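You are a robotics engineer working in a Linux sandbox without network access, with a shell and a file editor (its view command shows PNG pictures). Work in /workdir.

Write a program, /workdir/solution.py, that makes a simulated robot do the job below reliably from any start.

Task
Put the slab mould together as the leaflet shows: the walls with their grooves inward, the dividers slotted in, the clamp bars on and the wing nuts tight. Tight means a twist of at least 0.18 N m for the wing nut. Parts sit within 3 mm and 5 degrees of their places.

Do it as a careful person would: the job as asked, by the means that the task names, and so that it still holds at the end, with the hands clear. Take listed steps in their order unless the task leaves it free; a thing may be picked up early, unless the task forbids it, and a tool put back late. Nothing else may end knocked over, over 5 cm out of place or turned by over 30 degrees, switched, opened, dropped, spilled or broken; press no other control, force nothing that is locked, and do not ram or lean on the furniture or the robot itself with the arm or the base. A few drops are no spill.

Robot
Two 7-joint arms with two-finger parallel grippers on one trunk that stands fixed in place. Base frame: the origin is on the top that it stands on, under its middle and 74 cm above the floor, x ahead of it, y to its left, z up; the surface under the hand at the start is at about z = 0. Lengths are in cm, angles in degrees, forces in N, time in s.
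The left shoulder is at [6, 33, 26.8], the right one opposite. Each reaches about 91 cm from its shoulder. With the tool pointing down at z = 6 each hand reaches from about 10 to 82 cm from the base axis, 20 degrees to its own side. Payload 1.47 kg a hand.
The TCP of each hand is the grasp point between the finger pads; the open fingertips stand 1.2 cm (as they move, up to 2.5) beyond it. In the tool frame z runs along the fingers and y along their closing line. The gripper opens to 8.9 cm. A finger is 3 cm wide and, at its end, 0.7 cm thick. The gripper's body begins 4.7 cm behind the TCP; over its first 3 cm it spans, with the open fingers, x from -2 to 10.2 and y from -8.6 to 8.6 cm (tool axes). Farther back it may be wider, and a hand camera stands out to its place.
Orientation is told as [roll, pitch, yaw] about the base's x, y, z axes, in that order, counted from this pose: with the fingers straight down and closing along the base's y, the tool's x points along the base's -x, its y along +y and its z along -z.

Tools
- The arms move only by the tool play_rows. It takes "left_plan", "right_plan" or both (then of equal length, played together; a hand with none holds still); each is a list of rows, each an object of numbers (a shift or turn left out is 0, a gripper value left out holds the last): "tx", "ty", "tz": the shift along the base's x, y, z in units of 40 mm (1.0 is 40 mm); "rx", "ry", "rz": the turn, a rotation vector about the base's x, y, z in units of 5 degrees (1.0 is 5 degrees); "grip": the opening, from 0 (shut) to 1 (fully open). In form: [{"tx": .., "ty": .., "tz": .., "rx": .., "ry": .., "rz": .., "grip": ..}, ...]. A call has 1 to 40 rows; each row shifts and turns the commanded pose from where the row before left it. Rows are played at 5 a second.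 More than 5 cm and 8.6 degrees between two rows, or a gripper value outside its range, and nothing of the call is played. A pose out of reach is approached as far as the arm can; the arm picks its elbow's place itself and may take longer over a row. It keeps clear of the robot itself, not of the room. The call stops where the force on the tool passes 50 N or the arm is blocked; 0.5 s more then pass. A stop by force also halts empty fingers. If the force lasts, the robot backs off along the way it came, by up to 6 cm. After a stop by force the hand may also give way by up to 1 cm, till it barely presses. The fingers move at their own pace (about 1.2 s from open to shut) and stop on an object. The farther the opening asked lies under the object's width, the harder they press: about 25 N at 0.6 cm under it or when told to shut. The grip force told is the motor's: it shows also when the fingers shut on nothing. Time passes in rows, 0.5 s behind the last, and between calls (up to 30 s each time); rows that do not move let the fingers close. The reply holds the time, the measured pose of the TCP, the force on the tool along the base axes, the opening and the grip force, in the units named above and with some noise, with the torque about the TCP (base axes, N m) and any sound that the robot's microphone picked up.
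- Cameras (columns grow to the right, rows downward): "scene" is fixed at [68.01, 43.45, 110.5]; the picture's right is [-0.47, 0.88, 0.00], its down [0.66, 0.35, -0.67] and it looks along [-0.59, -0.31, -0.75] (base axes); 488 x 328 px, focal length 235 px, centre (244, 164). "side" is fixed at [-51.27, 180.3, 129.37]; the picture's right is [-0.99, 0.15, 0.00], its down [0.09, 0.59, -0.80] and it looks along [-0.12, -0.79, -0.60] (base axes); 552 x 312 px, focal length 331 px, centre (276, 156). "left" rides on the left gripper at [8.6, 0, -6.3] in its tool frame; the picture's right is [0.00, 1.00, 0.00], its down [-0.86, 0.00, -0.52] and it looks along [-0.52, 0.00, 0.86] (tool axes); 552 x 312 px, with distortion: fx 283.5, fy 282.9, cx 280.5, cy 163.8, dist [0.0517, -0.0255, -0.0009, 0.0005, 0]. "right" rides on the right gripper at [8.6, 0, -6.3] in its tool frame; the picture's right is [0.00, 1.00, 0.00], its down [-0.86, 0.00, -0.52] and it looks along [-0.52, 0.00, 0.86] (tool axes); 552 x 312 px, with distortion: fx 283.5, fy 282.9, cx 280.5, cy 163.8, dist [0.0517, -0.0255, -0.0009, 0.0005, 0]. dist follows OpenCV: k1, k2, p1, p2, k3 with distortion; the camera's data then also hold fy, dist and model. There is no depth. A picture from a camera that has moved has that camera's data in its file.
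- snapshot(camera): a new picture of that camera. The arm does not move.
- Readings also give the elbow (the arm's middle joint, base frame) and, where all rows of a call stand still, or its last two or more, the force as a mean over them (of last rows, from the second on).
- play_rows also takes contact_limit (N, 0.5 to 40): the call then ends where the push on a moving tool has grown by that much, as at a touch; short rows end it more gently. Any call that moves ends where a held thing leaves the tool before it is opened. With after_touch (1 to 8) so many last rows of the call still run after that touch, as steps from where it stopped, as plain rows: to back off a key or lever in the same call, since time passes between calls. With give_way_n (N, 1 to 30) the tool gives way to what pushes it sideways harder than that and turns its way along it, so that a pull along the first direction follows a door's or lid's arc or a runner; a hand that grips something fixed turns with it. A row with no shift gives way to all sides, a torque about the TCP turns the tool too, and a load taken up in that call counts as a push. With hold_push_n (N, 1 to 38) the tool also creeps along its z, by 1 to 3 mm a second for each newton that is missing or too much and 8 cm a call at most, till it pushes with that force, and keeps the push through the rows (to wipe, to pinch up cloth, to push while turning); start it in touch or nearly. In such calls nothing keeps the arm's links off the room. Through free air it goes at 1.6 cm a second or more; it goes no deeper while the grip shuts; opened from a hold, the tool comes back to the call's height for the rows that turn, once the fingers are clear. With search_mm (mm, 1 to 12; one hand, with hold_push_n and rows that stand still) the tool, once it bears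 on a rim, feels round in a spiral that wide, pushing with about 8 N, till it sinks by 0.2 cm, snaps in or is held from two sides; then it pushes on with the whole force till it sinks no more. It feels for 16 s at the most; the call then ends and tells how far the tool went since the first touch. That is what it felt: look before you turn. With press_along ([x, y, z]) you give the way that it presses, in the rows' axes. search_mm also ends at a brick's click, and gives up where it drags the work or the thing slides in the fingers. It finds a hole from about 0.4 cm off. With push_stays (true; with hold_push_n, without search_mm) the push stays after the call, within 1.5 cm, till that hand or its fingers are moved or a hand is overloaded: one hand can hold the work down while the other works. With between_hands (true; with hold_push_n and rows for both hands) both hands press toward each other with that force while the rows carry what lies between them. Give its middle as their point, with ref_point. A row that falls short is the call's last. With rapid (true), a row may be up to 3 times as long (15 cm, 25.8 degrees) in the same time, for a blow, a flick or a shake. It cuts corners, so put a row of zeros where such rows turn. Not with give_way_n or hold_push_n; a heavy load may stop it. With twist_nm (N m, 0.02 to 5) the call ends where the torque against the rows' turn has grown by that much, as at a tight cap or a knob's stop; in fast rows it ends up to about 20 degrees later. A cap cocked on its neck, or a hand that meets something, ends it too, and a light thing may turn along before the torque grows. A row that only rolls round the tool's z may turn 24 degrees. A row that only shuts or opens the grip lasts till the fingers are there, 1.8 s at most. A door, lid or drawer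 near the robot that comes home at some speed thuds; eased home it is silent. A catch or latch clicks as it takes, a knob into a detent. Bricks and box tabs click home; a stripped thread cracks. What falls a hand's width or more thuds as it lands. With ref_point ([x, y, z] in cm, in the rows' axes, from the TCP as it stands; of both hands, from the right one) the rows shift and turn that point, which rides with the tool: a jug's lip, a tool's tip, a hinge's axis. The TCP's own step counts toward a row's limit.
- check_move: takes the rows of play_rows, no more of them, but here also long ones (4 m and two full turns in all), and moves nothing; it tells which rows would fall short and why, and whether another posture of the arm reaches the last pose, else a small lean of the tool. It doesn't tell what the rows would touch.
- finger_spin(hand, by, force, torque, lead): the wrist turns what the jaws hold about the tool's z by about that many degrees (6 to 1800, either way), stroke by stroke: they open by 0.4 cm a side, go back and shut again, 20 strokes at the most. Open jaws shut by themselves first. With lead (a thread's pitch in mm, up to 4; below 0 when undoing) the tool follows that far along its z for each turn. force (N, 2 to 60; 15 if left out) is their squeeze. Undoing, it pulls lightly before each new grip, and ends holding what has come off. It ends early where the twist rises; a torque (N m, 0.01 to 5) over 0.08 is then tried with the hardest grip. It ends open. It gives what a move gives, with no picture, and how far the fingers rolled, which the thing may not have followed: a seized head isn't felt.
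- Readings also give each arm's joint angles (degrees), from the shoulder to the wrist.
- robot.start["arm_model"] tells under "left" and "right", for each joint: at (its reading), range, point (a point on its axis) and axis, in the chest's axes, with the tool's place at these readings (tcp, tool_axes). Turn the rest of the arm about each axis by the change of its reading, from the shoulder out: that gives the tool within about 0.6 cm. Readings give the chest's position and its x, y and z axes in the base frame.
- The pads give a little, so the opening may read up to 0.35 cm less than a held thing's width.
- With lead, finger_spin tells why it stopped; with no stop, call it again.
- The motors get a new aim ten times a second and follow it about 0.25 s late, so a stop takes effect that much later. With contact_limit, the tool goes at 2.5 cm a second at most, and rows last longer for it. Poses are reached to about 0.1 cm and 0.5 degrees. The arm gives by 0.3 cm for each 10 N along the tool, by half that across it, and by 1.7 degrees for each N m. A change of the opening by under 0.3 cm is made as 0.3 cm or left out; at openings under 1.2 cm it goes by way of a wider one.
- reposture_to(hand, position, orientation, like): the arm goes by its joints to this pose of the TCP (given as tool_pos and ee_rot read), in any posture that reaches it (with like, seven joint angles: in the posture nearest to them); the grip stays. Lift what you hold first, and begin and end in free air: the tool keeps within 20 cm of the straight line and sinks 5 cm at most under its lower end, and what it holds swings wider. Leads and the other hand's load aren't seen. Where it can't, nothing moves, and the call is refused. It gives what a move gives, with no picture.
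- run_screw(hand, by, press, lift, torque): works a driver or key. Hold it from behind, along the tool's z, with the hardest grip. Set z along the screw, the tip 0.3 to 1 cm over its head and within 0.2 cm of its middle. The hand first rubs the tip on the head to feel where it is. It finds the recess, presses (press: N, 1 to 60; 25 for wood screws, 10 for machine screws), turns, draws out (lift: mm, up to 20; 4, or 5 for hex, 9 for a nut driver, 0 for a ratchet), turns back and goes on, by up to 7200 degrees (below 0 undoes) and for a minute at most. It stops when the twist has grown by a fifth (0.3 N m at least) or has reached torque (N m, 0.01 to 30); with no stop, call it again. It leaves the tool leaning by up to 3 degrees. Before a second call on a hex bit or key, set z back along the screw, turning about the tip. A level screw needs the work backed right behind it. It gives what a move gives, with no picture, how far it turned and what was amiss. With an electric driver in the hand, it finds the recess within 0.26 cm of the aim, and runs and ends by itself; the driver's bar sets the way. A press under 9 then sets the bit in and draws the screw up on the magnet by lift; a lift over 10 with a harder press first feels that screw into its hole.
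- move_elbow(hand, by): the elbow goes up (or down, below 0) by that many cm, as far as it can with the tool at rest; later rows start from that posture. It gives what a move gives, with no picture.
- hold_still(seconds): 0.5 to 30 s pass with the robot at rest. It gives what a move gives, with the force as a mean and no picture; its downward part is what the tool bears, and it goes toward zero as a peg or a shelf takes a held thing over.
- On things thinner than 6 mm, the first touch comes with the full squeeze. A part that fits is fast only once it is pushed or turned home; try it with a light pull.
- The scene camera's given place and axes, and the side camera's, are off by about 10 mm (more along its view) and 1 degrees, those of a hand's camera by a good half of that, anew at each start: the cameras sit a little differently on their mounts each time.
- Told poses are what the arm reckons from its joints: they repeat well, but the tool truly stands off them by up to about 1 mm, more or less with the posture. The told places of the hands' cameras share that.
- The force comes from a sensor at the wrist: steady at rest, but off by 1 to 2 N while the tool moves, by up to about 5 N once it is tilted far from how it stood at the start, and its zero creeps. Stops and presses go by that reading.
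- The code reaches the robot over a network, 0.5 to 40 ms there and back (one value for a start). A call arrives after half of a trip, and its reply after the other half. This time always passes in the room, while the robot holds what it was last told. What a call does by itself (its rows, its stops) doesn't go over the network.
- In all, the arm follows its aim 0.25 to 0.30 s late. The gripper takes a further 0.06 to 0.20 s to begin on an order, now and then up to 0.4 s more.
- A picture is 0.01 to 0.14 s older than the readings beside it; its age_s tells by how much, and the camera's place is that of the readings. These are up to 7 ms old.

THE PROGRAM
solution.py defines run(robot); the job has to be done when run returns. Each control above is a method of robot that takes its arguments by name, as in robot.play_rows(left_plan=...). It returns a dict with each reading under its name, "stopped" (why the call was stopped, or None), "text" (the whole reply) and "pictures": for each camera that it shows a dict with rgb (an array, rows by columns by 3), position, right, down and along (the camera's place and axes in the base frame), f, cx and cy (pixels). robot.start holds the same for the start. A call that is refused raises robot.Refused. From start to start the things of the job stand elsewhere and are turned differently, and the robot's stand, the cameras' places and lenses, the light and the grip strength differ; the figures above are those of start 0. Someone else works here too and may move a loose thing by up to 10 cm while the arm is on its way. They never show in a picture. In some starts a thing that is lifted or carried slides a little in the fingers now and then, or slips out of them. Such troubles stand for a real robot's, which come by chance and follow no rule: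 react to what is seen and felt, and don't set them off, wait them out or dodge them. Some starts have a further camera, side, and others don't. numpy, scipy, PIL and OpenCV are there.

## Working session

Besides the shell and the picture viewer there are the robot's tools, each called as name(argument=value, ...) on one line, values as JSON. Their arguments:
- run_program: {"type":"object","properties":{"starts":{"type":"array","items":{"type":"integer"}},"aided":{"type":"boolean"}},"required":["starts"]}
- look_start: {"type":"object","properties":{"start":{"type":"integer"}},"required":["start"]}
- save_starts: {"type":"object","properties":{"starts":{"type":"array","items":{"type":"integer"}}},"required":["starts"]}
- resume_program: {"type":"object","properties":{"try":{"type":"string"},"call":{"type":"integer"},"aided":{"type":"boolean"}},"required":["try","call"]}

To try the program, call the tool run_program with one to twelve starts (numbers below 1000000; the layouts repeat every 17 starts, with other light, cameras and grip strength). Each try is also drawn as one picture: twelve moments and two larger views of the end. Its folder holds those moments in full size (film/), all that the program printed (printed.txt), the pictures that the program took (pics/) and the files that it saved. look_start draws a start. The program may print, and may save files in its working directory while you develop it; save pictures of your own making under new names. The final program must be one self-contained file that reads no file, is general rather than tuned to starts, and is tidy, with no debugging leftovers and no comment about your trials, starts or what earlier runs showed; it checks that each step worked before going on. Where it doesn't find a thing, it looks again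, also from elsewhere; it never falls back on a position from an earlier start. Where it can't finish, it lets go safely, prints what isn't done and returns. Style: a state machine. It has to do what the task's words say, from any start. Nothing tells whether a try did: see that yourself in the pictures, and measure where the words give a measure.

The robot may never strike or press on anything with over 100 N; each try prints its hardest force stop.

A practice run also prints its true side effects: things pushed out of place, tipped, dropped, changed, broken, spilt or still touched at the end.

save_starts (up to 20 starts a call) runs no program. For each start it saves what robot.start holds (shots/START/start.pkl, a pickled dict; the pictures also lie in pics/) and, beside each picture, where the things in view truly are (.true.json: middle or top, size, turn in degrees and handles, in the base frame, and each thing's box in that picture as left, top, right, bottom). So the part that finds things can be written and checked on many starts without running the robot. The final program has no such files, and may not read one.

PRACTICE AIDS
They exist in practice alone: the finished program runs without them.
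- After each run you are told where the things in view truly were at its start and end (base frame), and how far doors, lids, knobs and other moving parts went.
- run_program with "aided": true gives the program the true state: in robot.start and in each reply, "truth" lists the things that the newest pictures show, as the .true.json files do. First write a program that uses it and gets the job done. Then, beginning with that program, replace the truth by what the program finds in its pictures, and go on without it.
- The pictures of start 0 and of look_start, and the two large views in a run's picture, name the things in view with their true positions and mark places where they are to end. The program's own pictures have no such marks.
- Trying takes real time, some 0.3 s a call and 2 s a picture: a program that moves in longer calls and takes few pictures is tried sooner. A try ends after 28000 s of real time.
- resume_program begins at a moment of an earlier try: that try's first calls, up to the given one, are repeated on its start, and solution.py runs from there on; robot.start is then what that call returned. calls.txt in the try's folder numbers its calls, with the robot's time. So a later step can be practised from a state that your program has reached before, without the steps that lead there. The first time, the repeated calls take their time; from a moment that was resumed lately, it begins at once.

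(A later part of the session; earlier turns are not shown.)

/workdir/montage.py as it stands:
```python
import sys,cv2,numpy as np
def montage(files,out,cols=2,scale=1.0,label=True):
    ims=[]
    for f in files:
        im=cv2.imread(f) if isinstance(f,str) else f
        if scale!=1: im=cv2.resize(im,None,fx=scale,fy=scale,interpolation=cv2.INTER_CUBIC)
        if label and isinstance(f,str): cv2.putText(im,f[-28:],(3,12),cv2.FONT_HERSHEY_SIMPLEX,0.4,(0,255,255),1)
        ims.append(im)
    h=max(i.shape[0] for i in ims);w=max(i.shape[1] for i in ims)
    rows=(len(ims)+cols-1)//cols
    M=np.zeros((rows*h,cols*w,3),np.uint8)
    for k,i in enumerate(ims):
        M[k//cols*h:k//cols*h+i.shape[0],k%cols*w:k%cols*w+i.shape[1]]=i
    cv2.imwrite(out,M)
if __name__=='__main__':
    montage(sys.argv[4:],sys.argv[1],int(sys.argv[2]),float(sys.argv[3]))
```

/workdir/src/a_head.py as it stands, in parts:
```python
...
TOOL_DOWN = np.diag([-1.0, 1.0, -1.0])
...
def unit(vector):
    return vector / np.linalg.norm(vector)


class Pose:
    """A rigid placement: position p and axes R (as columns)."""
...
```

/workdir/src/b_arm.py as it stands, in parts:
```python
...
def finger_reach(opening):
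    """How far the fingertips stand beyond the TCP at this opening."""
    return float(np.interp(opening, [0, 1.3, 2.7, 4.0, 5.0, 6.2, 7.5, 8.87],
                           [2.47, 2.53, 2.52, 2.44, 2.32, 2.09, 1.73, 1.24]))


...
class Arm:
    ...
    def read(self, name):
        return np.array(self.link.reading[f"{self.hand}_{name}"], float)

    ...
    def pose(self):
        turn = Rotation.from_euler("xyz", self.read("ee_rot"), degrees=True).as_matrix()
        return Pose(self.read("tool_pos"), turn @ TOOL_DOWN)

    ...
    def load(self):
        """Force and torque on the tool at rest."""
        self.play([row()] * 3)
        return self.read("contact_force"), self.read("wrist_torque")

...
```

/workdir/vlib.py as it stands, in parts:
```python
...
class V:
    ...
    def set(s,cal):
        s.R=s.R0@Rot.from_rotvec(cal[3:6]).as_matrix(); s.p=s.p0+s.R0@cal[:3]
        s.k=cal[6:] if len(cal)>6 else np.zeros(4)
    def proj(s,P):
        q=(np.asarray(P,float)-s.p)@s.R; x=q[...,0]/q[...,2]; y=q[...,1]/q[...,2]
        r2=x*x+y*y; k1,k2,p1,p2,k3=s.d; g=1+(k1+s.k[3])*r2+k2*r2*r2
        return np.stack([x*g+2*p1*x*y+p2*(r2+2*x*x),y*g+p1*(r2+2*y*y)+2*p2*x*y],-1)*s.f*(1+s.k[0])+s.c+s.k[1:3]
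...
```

View /workdir/tmp/m1.png

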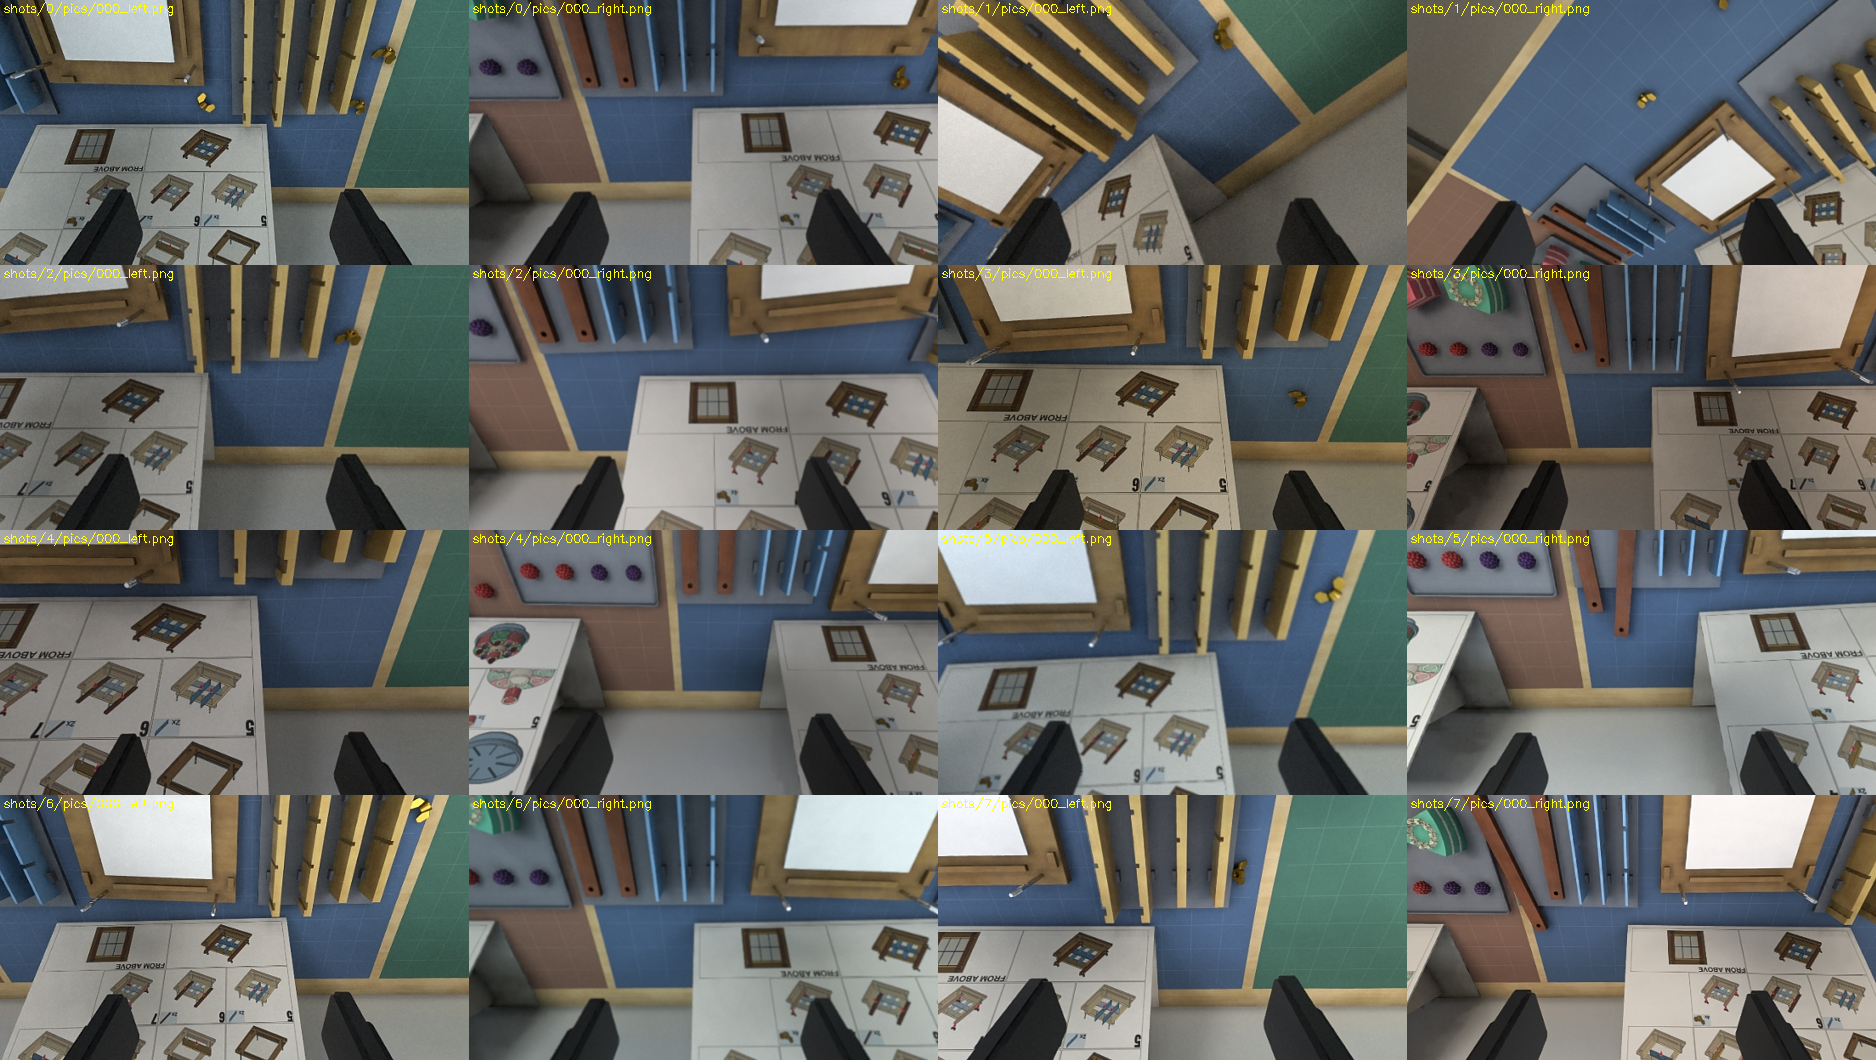

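View /workdir/tmp/m2.png

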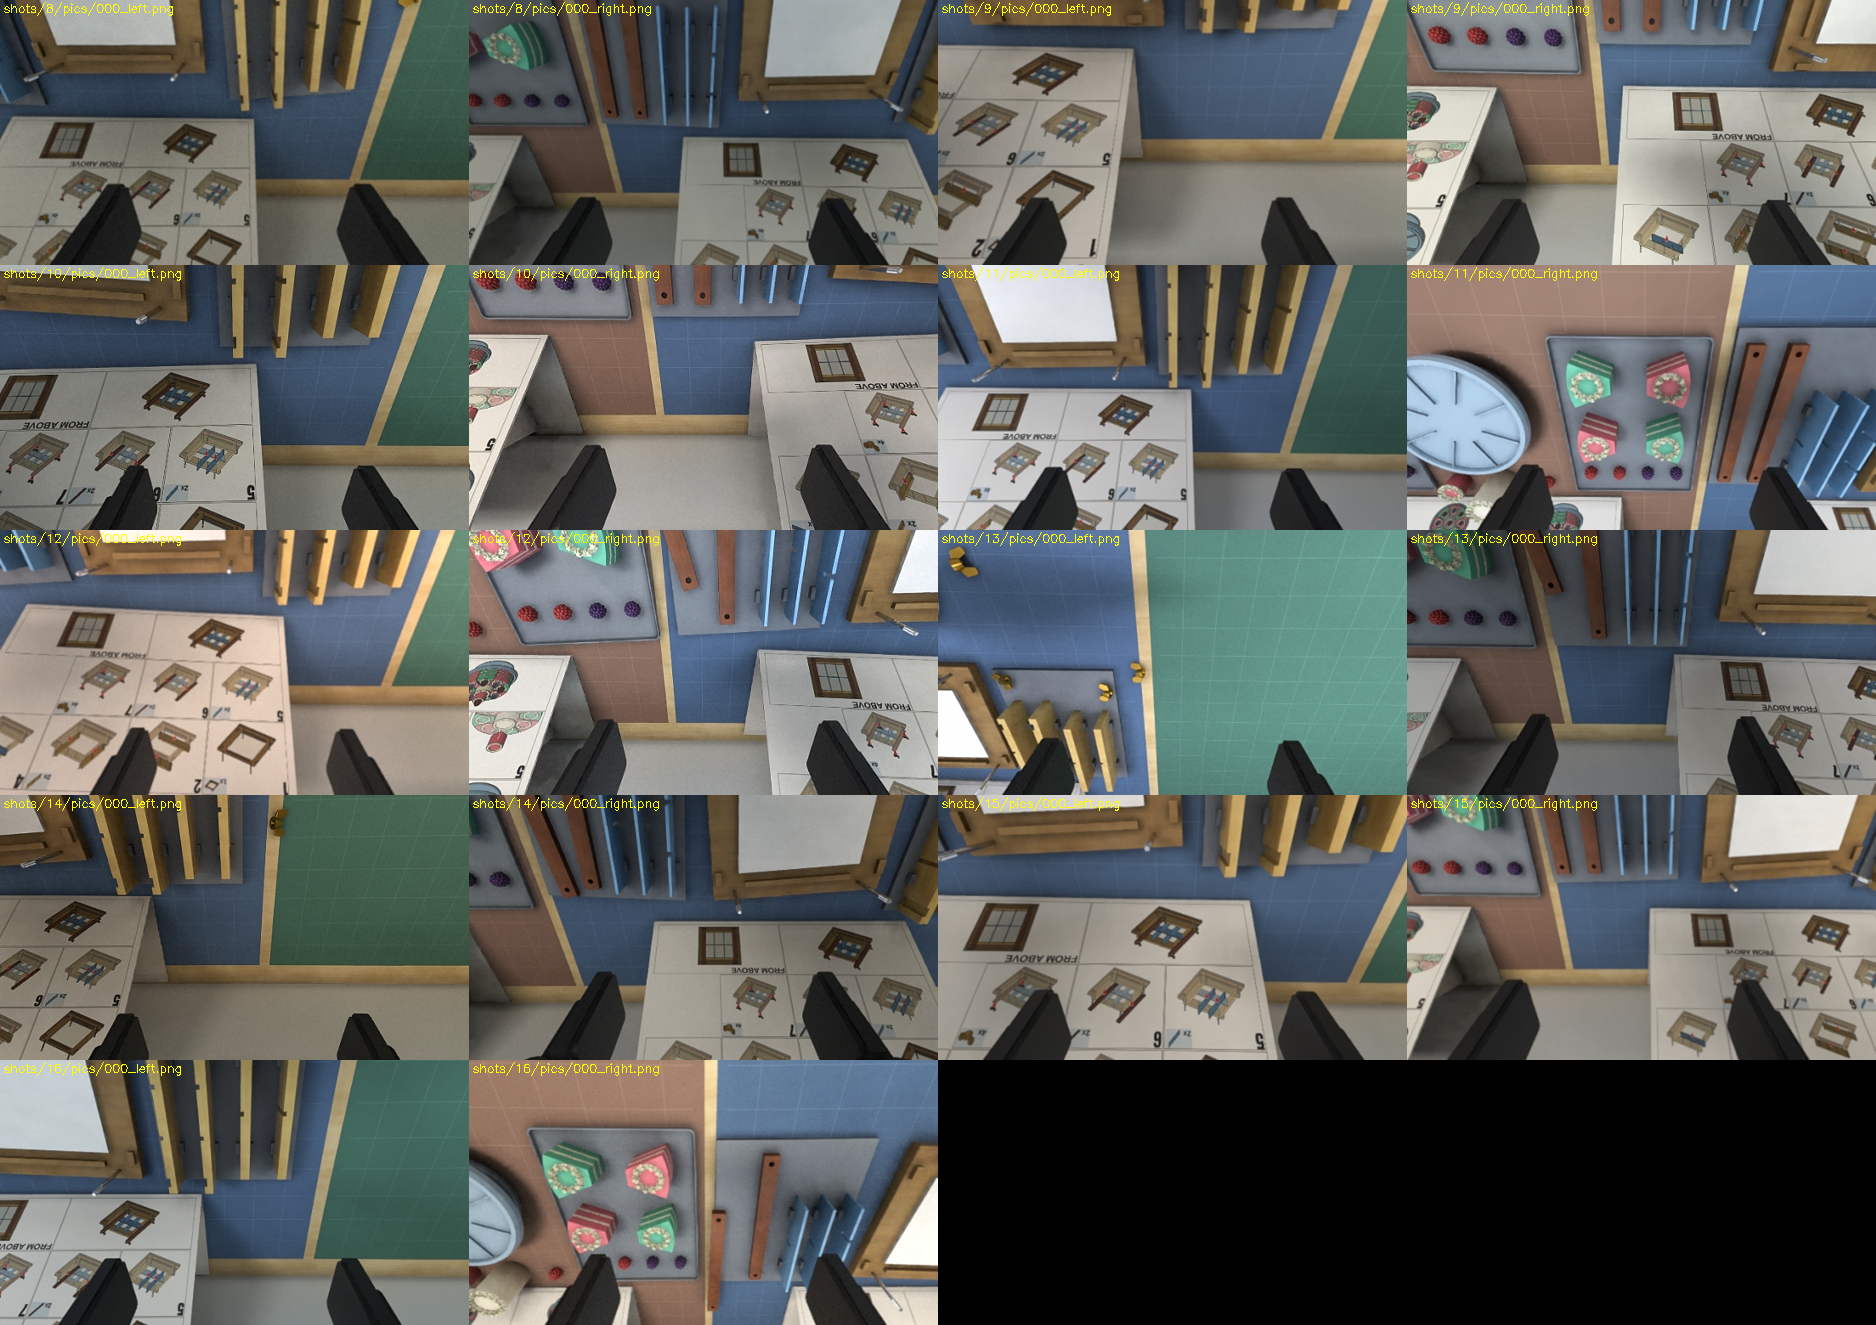

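```bash
cd /workdir && cat > layouts.py <<'EOF'
import json,glob,pickle,numpy as np,cv2
def truth(s):
    T=[]
    for f in sorted(glob.glob(f'shots/{s}/pics/*.true.json')):
        j=json.load(open(f)); j=j if isinstance(j,list) else j.get('things',j)
        for t in j:
            if not any(t['name']==u['name'] and t['centre']==u['centre'] for u in T): T.append(t)
    return T
if __name__=='__main__':
    ims=[]
    for s in range(17):
        T=truth(s); st=pickle.load(open(f'shots/{s}/start.pkl','rb'))
        im=np.full((400,600,3),255,np.uint8); k=3.6
        px=lambda p:(int(300-p[1]*k),int(360-p[0]*k))
        for h in('left','right'):
            sh=np.array(st['arm_model'][h]['point'][0])+st['chest position']; cv2.circle(im,px(sh),int(6*k),(200,200,200),-1); cv2.circle(im,px(sh),int(70*k),(200,200,200),1)
            cv2.drawMarker(im,px(st[h+'_tool_pos']),(0,0,0),cv2.MARKER_CROSS,8)
        cv2.circle(im,px((0,0)),int(4*k),(90,90,90),-1)
        for t in T:
            a=np.radians(t['yaw']); R=np.array([[np.cos(a),-np.sin(a)],[np.sin(a),np.cos(a)]]); z=t['size']
            P=np.array([[1,1],[1,-1],[-1,-1],[-1,1]])*np.array(z[:2])/2@R.T+t['centre'][:2]
            col={'wing nut':(0,0,255),'leaflet':(0,160,0),'clamp bar':(0,60,160),'parts holder':(150,150,150)}.get(t['name'],(200,0,0) if 'divider' in t['name'] else (0,150,200))
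            cv2.polylines(im,[np.array([px(p) for p in P])],True,col,2 if t['name']=='wing nut' else 1)
        cv2.putText(im,f"{s} nuts {sum(t['name']=='wing nut' for t in T)}",(5,25),0,0.8,(0,0,0),2); ims.append(im)
    from montage import montage
    montage(ims[:9],'tmp/m1.png',3); montage(ims[9:],'tmp/m2.png',3)
    print(truth(0)[0]); print(sorted({t['name'] for s in range(17) for t in truth(s)}))
    for s in range(17):
        st=pickle.load(open(f'shots/{s}/start.pkl','rb')); print(s,st['chest position'],st['arm_model']['left']['point'][0],st['left_tool_pos'],st['left_ee_rot'],st['right_tool_pos'],st['right_ee_rot'],list(st['pictures']))
EOF
python3 layouts.py
```

```text
{'name': 'slab mould base', 'centre': [28.8, -4.2, 4.7], 'size': [24.4, 24.8, 9.4], 'yaw': 179.0, 'tilt': 0, 'foot_top_z': [0.0, 9.4], 'box': [11, -3, 242, 101]}
['cake parts tray', 'clamp bar', 'green cake slice', 'leaflet', 'long wall', 'one-slot divider', 'parts holder', 'pink cake slice', 'short wall', 'slab mould base', 'soap blackberry', 'two-slot divider', 'wing nut']
0 [0.01, 0.0, 26.81] [6.0, 33.0, 0.0] [36.74, 13.51, 33.94] [0.0, 0.0, 0.0] [41.23, -21.09, 29.86] [0.0, -0.1, 0.0] ['scene', 'right', 'left', 'side']
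1 [-0.0, 0.02, 26.81] [6.0, 33.0, 0.0] [46.14, -3.36, 27.23] [0.0, 0.0, 0.0] [35.11, -50.72, 35.24] [0.0, 0.1, 0.0] ['scene', 'right', 'left', 'side']
2 [0.0, 0.0, 26.8] [6.0, 33.0, 0.0] [41.75, 19.92, 29.27] [0.1, 0.1, -0.3] [43.36, -16.16, 26.76] [0.0, 0.0, 0.0] ['scene', 'right', 'left', 'side']
3 [-0.01, -0.0, 26.81] [6.0, 33.0, 0.0] [44.92, 11.21, 28.52] [0.0, 0.0, 0.0] [39.07, -24.78, 33.32] [0.0, 0.0, 0.0] ['scene', 'right', 'left', 'side']
4 [0.01, -0.01, 26.8] [6.0, 33.0, 0.0] [45.88, 5.77, 26.05] [0.0, 0.0, 0.0] [39.02, -45.1, 32.65] [-0.1, -0.1, 0.0] ['scene', 'right', 'left', 'side']
5 [0.01, 0.0, 26.81] [6.0, 33.0, 0.0] [38.9, 4.75, 28.04] [0.0, 0.0, 0.0] [46.66, -39.9, 31.86] [0.0, 0.0, 0.1] ['scene', 'right', 'left', 'side']
6 [-0.02, 0.01, 26.81] [6.0, 33.0, 0.0] [38.14, 8.81, 33.46] [0.1, 0.0, 0.1] [40.8, -21.8, 28.77] [0.0, 0.0, 0.0] ['scene', 'right', 'left', 'side']
7 [0.01, -0.0, 26.81] [6.0, 33.0, 0.0] [38.67, -6.2, 29.18] [0.0, 0.0, 0.0] [35.84, -48.24, 34.65] [0.0, 0.1, -0.1] ['scene', 'right', 'left', 'side']
8 [-0.01, -0.01, 26.8] [6.0, 33.0, 0.0] [38.98, 3.77, 33.0] [0.0, 0.0, 0.0] [34.83, -30.45, 34.35] [0.0, 0.0, 0.1] ['scene', 'right', 'left', 'side']
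9 [0.0, -0.0, 26.8] [6.0, 33.0, 0.0] [51.15, 0.79, 30.91] [0.0, 0.1, -0.1] [44.95, -43.61, 31.33] [0.0, 0.0, 0.1] ['scene', 'right', 'left', 'side']
10 [-0.0, -0.01, 26.79] [6.0, 33.0, 0.0] [45.94, 5.63, 26.43] [0.0, 0.0, 0.0] [47.47, -41.83, 31.06] [-0.1, 0.0, -0.2] ['scene', 'right', 'left', 'side']
11 [-0.02, -0.01, 26.8] [6.0, 33.0, 0.0] [38.9, -4.56, 31.91] [0.0, 0.0, 0.0] [18.56, -71.0, 25.54] [-0.1, 0.0, -0.1] ['scene', 'right', 'left', 'side']
12 [-0.02, 0.0, 26.81] [6.0, 33.0, 0.0] [46.27, -0.84, 32.84] [0.0, 0.0, 0.0] [40.12, -43.47, 28.6] [0.0, 0.0, 0.0] ['scene', 'right', 'left', 'side']
13 [0.01, -0.02, 26.79] [6.0, 33.0, 0.0] [6.77, 73.06, 29.41] [0.1, -0.2, 0.4] [38.88, 4.69, 28.79] [0.0, 0.0, 0.1] ['scene', 'right', 'left', 'side']
14 [-0.0, 0.0, 26.8] [6.0, 33.0, 0.0] [43.86, 42.98, 32.89] [0.0, -0.1, 0.0] [38.88, -4.63, 29.6] [0.0, 0.0, 0.0] ['scene', 'right', 'left', 'side']
15 [-0.0, -0.0, 26.81] [6.0, 33.0, 0.0] [45.44, 8.87, 25.24] [0.0, -0.1, 0.1] [38.9, -25.06, 35.1] [0.0, 0.0, 0.1] ['scene', 'right', 'left', 'side']
16 [-0.02, 0.0, 26.79] [6.0, 33.0, 0.0] [38.65, -6.14, 29.16] [0.0, 0.0, 0.0] [18.62, -70.98, 25.86] [0.2, 0.0, 0.0] ['scene', 'right', 'left', 'side']
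```

View /workdir/tmp/m1.png

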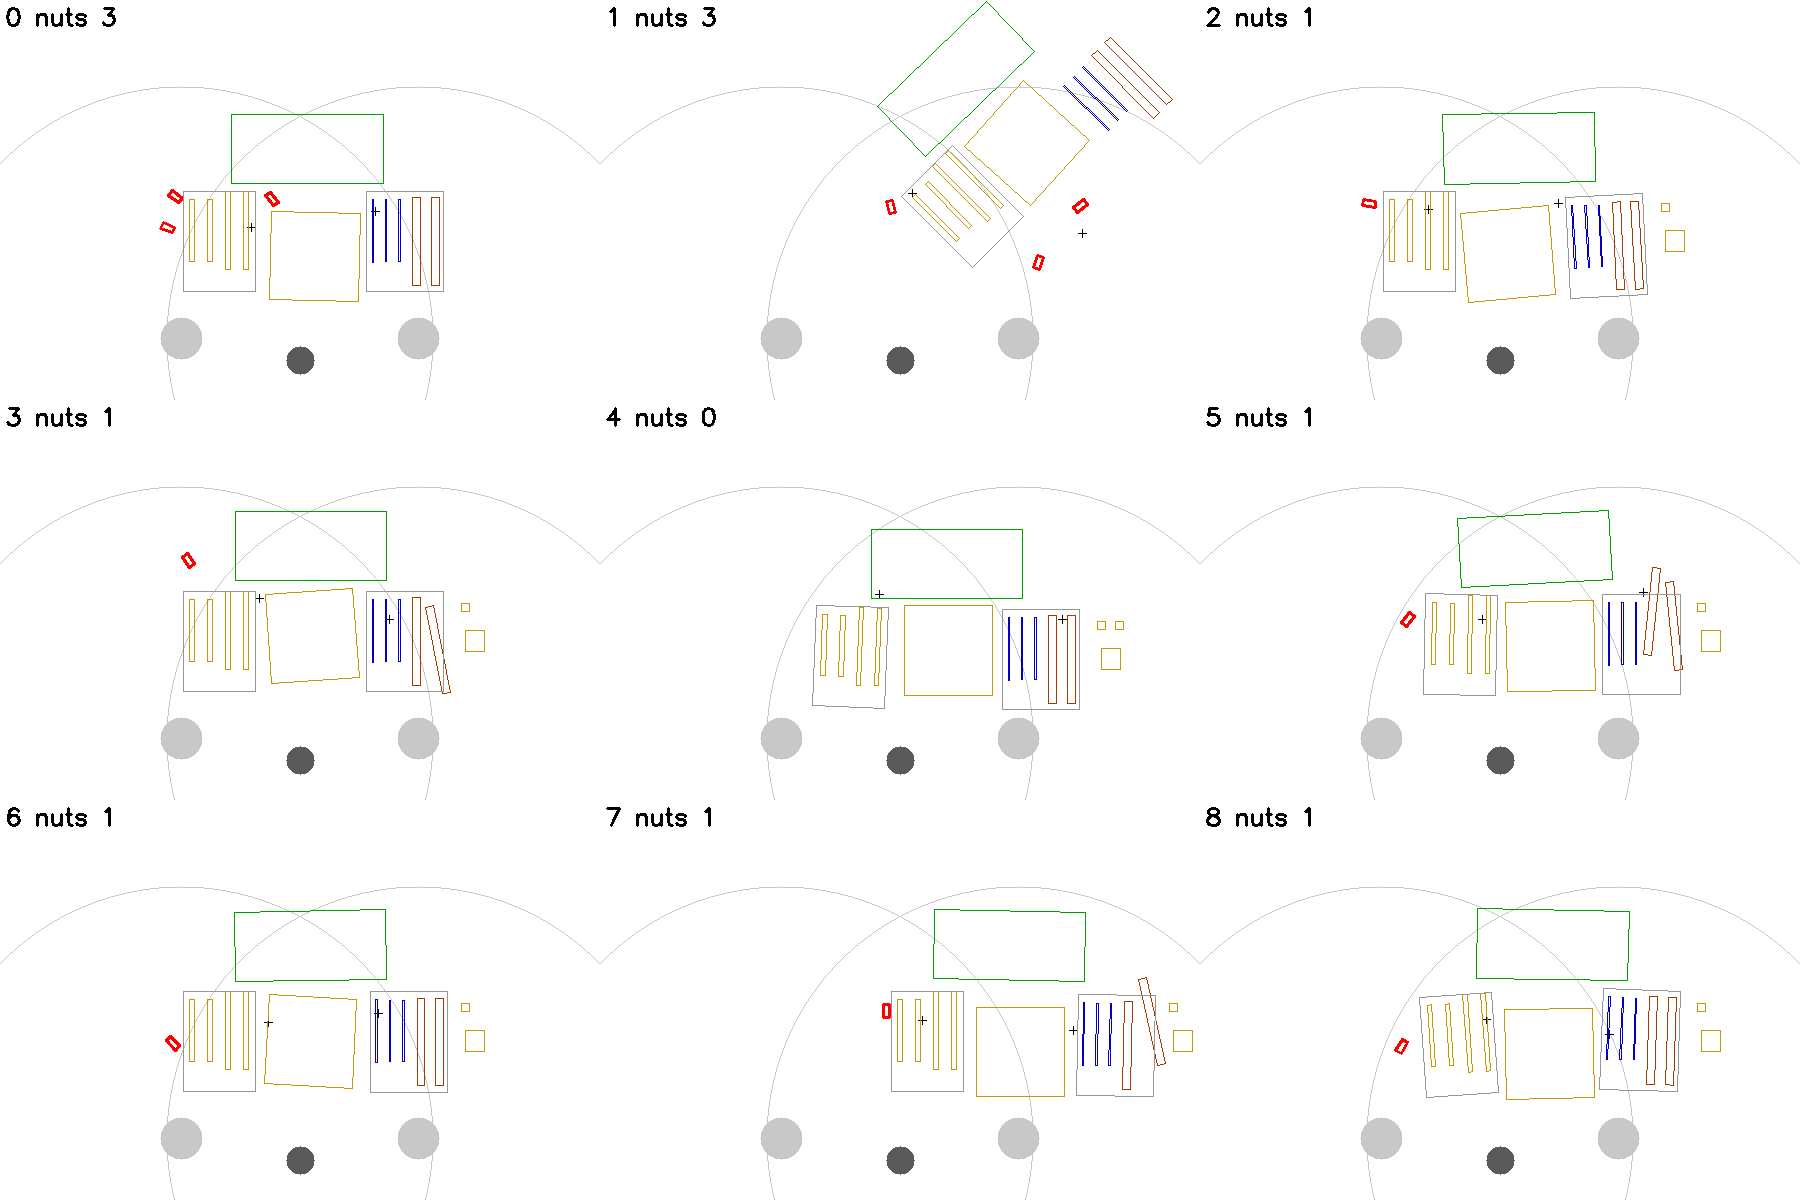

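View /workdir/tmp/m2.png

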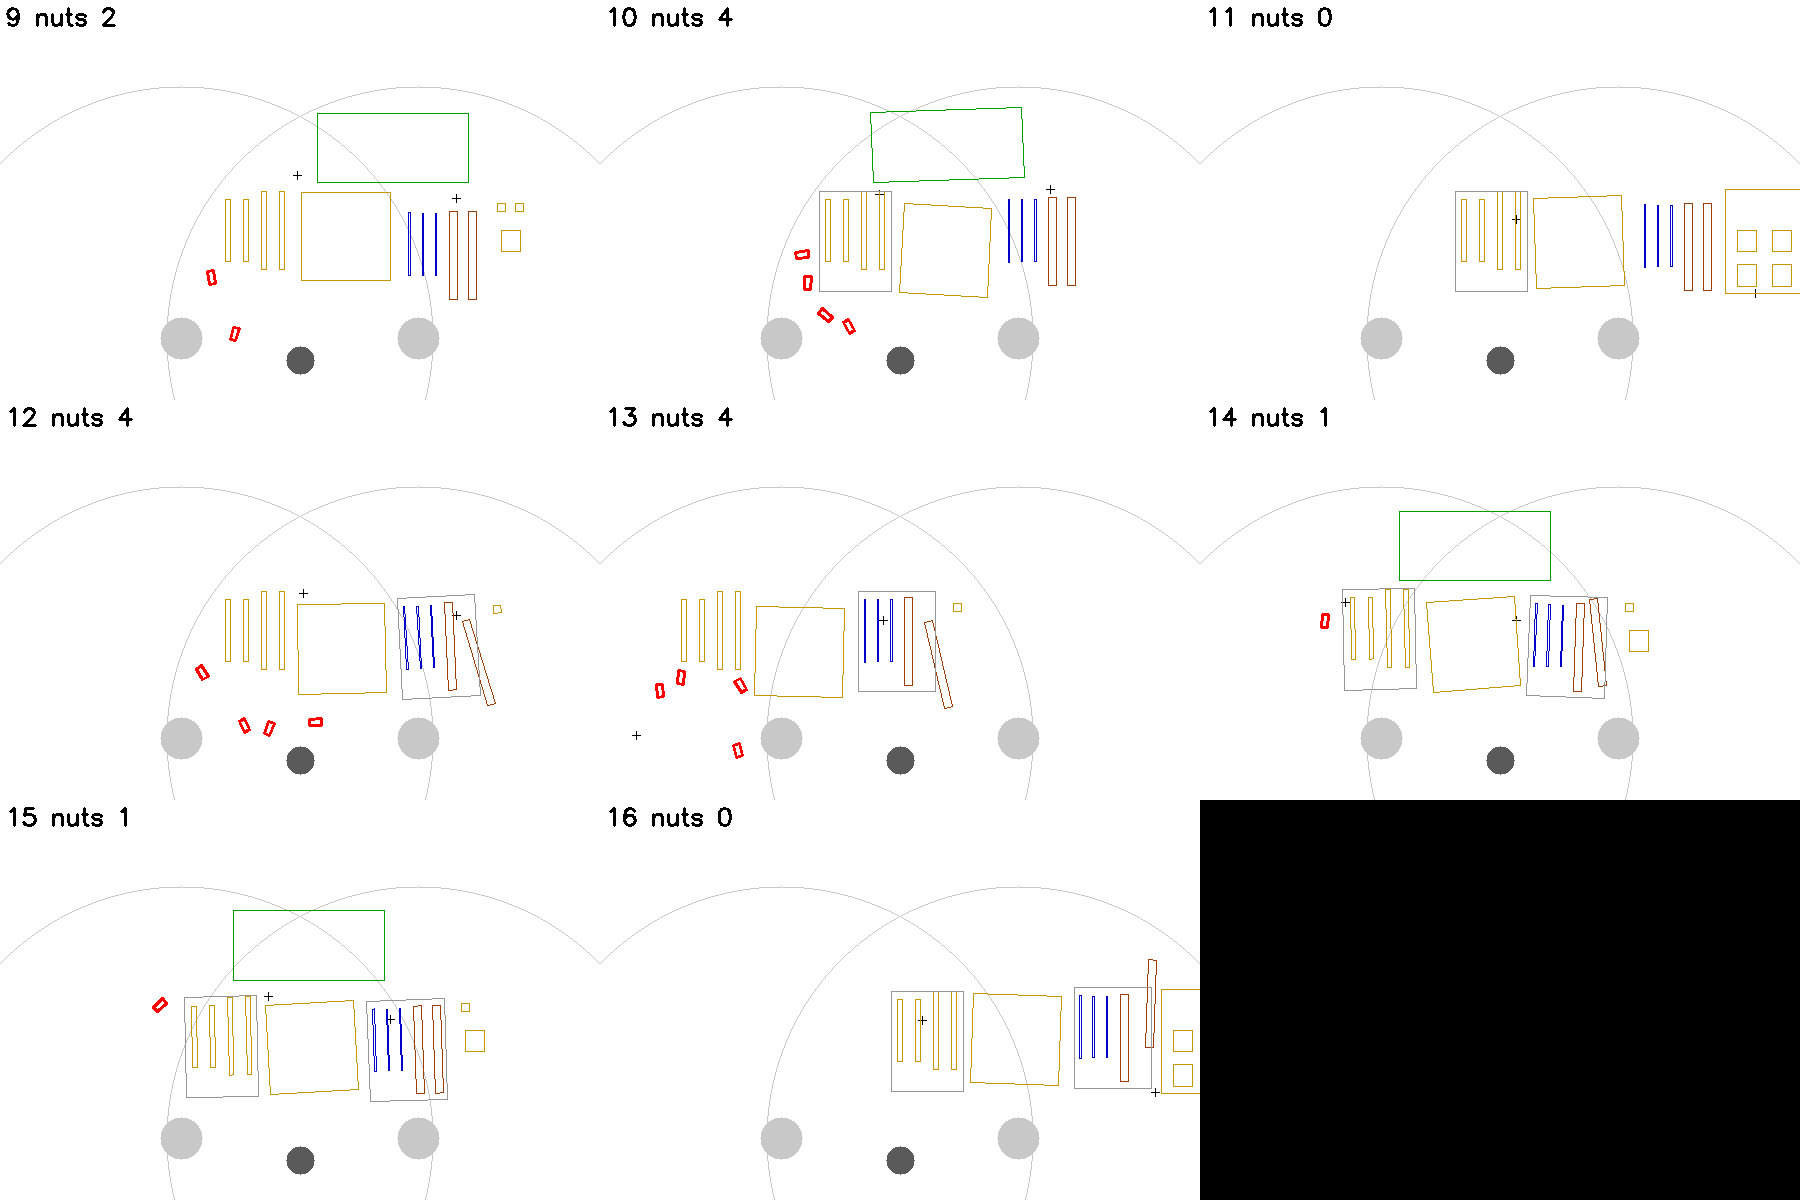

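```bash
cd /workdir && python3 montage.py tmp/m1.png 4 0.9 $(for i in 0 1 4 7 11 13 14 16; do ls shots/$i/pics/*scene.png shots/$i/pics/*side.png; done); python3 - <<'EOF'
import pickle,numpy as np
st=pickle.load(open('/workdir/shots/0/start.pkl','rb'))
print(st['arm_model']['left']); print({k:v for k,v in st['pictures']['left'].items() if k!='rgb'})
EOF
```

```text
{'at': [61.23, -24.51, -22.76, 120.34, -9.34, 82.53, -138.47], 'range': [[-175.0, 175.0], [-116.0, 118.0], [-175.0, 175.0], [-3.0, 181.0], [-175.0, 175.0], [-95.0, 178.0], [-175.0, 175.0]], 'point': [[6.0, 33.0, 0.0], [6.0, 33.0, 0.0], [0.15, 43.65, 26.66], [4.05, 40.77, 28.67], [31.04, 18.53, 31.82], [31.04, 18.53, 31.82], [36.73, 13.49, 22.12]], 'axis': [[0.0, 0.0, -1.0], [0.8766, 0.4813, 0.0], [0.1997, -0.3636, -0.9099], [0.6388, 0.7524, -0.1605], [-0.7421, 0.6577, 0.1295], [0.6633, 0.7484, 0.0004], [-0.0006, 0.0, 1.0]], 'slides': [False, False, False, False, False, False, False], 'tcp': [36.74, 13.49, 7.14], 'tool_axes': [[-1.0, 0.0003, -0.0006], [0.0003, 1.0, 0.0], [0.0006, 0.0, -1.0]]}
{'position': array([28.1 , 13.5 , 40.18]), 'right': array([-4.e-04,  1.e+00, -3.e-04]), 'down': array([8.552e-01, 5.000e-04, 5.182e-01]), 'along': array([ 5.182e-01, -1.000e-04, -8.552e-01]), 'f': 283.5, 'cx': 280.5, 'cy': 163.8, 'fy': 282.9, 'dist': array([ 0.0517, -0.0255, -0.0009,  0.0005,  0.    ]), 'model': 'radial', 'age_s': 0.08}
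```

View /workdir/tmp/m1.png

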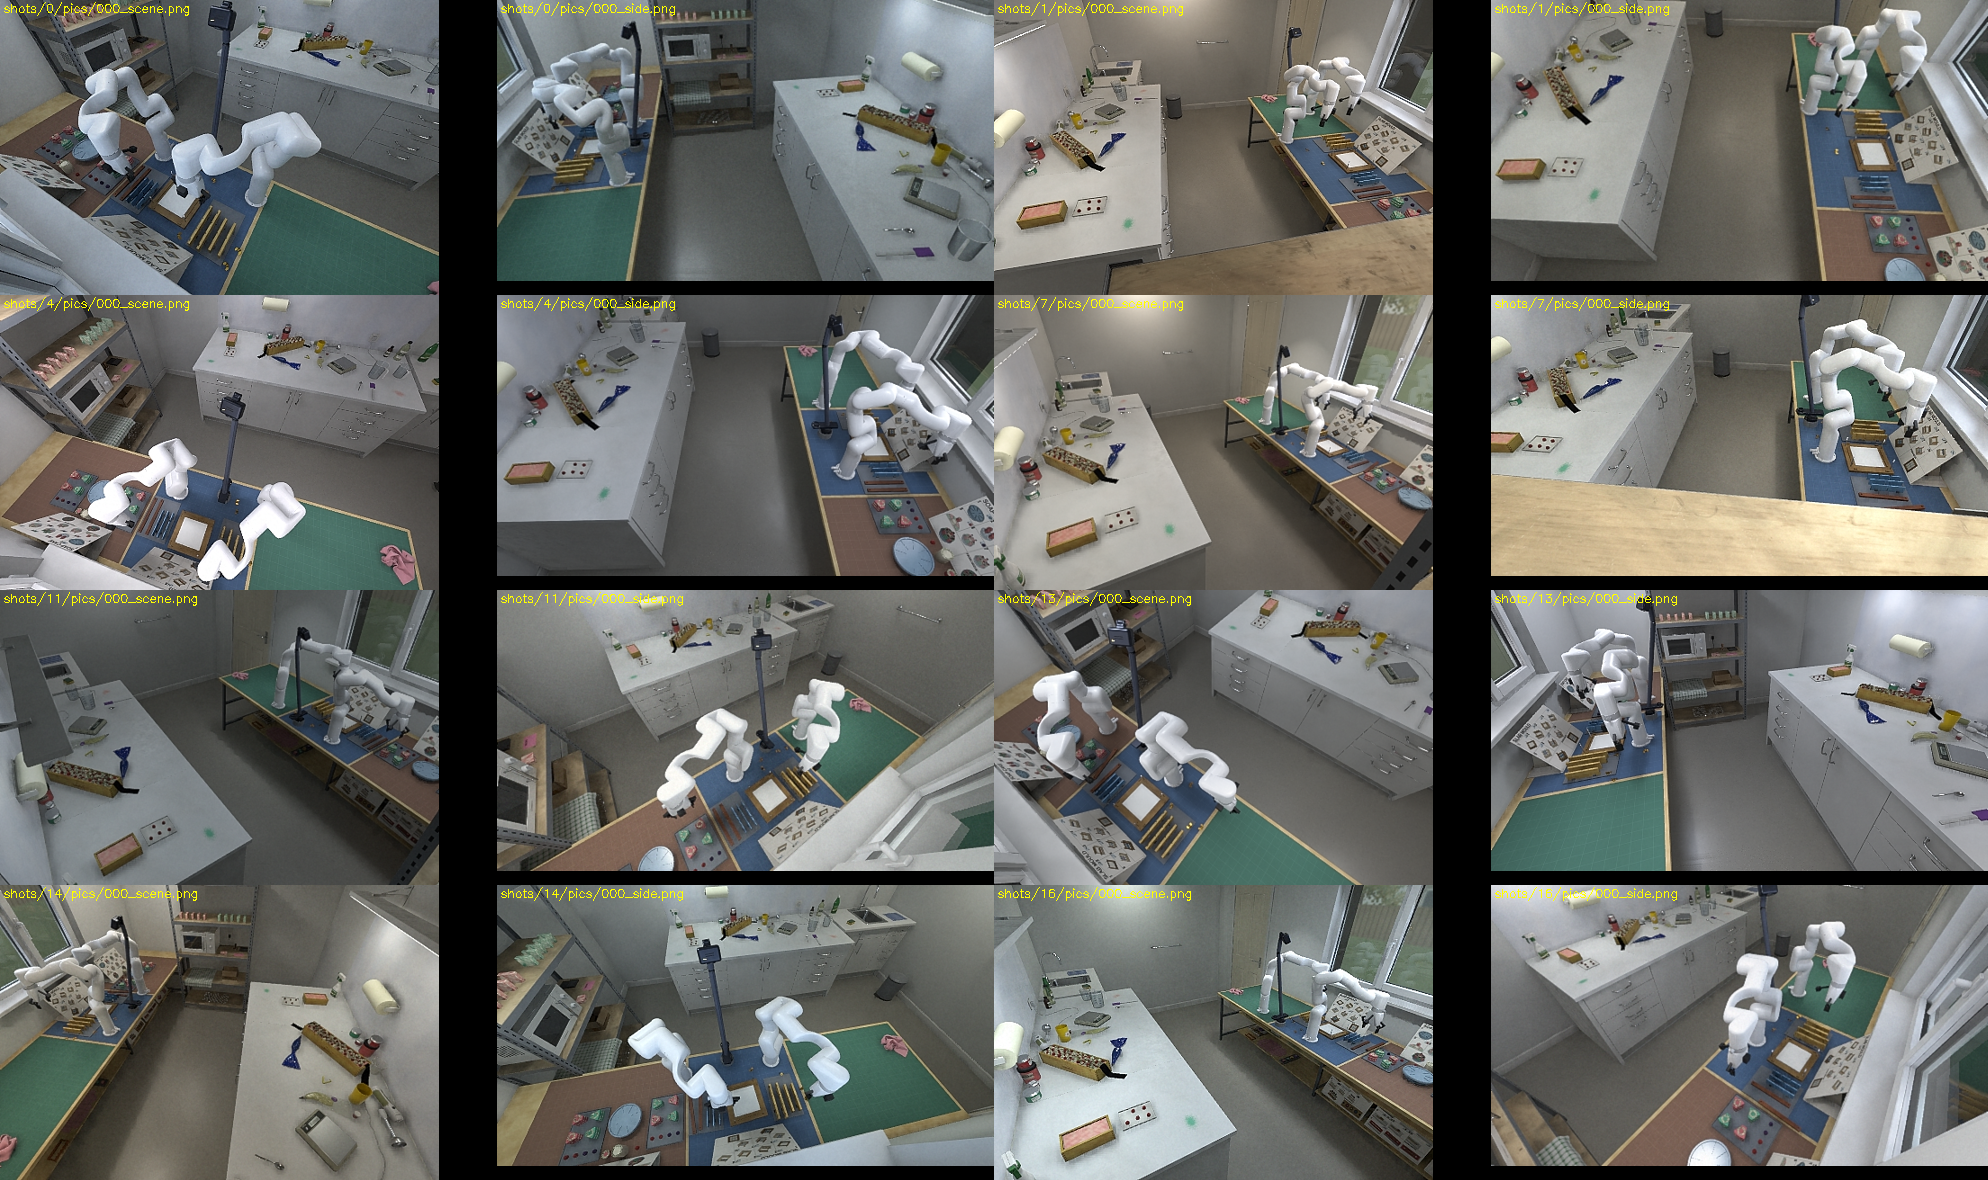

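```bash
cd /workdir && df -h . | tail -1 && python3 -c "import cv2,scipy,numpy,sys;print(cv2.__version__,scipy.__version__,numpy.__version__,sys.version)" && cat > src/b_boxes.py <<'EOF'


# ---------------------------------------------------------------- boxes

class Boxes:
    """A set of boxes in any orientation; they stand for all that can hide or hit something."""

    def __init__(self, centres=(), axes=(), halves=()):
        self.centres = np.reshape(centres, (-1, 3)).astype(float)
        self.axes = np.reshape(axes, (-1, 3, 3)).astype(float)
        self.halves = np.reshape(halves, (-1, 3)).astype(float)

    @staticmethod
    def spanning(*spans):
        """Upright boxes, each given as (x0, x1, y0, y1, z0, z1)."""
        ends = np.reshape(spans, (-1, 3, 2))
        return Boxes(ends.mean(2), [np.eye(3)] * len(ends), np.abs(ends[..., 1] - ends[..., 0]) / 2)

    @staticmethod
    def rod(start, end, radius, overhang=0.0):
        along = unit(end - start)
        across = unit(np.cross(along, X if abs(along[2]) > 0.9 else Z))
        return Boxes((start + end) / 2, np.c_[along, across, np.cross(along, across)],
                     (np.linalg.norm(end - start) / 2 + overhang, radius, radius))

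    def __add__(self, other):
        return Boxes(np.r_[self.centres, other.centres], np.r_[self.axes, other.axes],
                     np.r_[self.halves, other.halves])

    def placed(self, pose):
        return Boxes(pose(self.centres), pose.R @ self.axes, self.halves)

    def grown(self, margin):
        return Boxes(self.centres, self.axes, self.halves + margin)

    def corners(self):
        signs = np.array([(x, y, z) for x in (-1, 1) for y in (-1, 1) for z in (-1, 1)])
        return self.centres[:, None] + (signs * self.halves[:, None]) @ self.axes.transpose(0, 2, 1)

    def distance(self, other):
        """Lower bound of the gap between two sets (separating axes); below 0 they overlap."""
        if not len(self.centres) or not len(other.centres):
            return math.inf
        ours, theirs = np.broadcast_arrays(self.axes.transpose(0, 2, 1)[:, None],
                                           other.axes.transpose(0, 2, 1)[None])
        crossed = np.cross(ours[:, :, :, None], theirs[:, :, None]).reshape(*ours.shape[:2], 9, 3)
        crossed /= np.maximum(np.linalg.norm(crossed, axis=3, keepdims=True), 1e-3)
        tests = np.concatenate([ours, theirs, crossed], 2)
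        apart = np.abs(tests @ (other.centres[None] - self.centres[:, None])[..., None])
        apart -= np.abs(tests @ self.axes[:, None]) @ self.halves[:, None, :, None]
        apart -= np.abs(tests @ other.axes[None]) @ other.halves[None, :, :, None]
        return float(apart.max(2).min())

    def hide(self, points, eye, slack=0.0):
        """Which points lie behind a box as seen from the eye, by more than the slack."""
        rays = points - eye
        last = 1 - slack / np.linalg.norm(rays, axis=1)
        hidden = np.zeros(len(points), bool)
        for centre, axes, half in zip(self.centres, self.axes, self.halves):
            start, way = (eye - centre) @ axes, rays @ axes + 1e-9
            low, high = (-half - start) / way, (half - start) / way
            enter, leave = np.minimum(low, high).max(1), np.maximum(low, high).min(1)
            hidden |= (enter < leave) & (enter > 0) & (enter < last)
        return hidden


def joined(sets):
    return sum(sets, Boxes())
EOF
cat > gripfit.py <<'EOF'
import numpy as np,cv2,json,pickle
exec(open('src/a_head.py').read()); exec(open('src/b_boxes.py').read()); exec(open('src/b_arm.py').read())
from vlib import V
from montage import montage
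def grip(w):
    r=finger_reach(w); h=w/2
    B=[]
    for s in(1,-1):
        B+= [(-1.5,1.5,s*h,s*(h+.7),r-5.6,r),(-1.0,1.0,s*(h+.7),s*(h+1.3),r-5.6,r-1.0),(-1.6,1.6,s*(h-.2),s*(h+2.4),r-7.2,r-4.6)]
    B+=[(-2,2,-(4.2+h),4.2+h,-10,-4.7),(-3.8,3.8,-6.4,6.4,-16,-7.7),(6.6,10.2,-2.2,2.2,-10,-4.7)]
    return Boxes.spanning(*B)
def draw(v,B,k=2):
    im=cv2.resize(np.clip(v.bgr.astype(np.float32)/255,0,1)**0.6*255,None,fx=k,fy=k,interpolation=cv2.INTER_CUBIC).clip(0,255).astype(np.uint8)
    for C in B.corners():
        for a in range(8):
            for b in(1,2,4):
                if not a&b:
                    P=np.linspace(C[a],C[a|b],12); q=(P-v.p)@v.R; ok=(q[:,2]>1)&(np.hypot(q[:,0],q[:,1])<1.4*q[:,2])
                    if ok.sum()>1: cv2.polylines(im,[((v.proj(P[ok])+.5)*k).astype(np.int32)],False,(0,255,0),1,cv2.LINE_AA)
    return im
def tp(p,e): return Pose(p,Rotation.from_euler('xyz',e,degrees=True).as_matrix()@TOOL_DOWN)
def view(n):
    v=V(f'runs/008_start0/pics/{n}.png'); v.set(np.load(f'tmp/cal_{v.hand}0.npy')); return v
L=tp([37.95,1.78,27.9],[.3,60.1,90.3])
ims=[draw(view('021_right'),grip(3.54).placed(L)),draw(view('024_right'),grip(3.54).placed(L)+grip(1.5).placed(tp([38.06,-5.58,30.83],[-55.2,.1,-179.8]))),
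 draw(view('034_left'),grip(3.54).placed(L)+grip(.37).placed(tp([37.98,-2.31,28.65],[-54.7,.1,179.8]))),
 draw(view('025_left'),grip(1.5).placed(tp([38.06,-5.58,30.83],[-55.2,.1,-179.8])))]
montage(ims,'tmp/m1.png',2)
EOF
python3 gripfit.py
```

```text
/dev/vda        252G  1.5G   80G   2% /
4.12.0 1.16.1 2.3.5 3.13.15 (main, Aug  5 2026, 12:25:43) [GCC 15.3.0]
```

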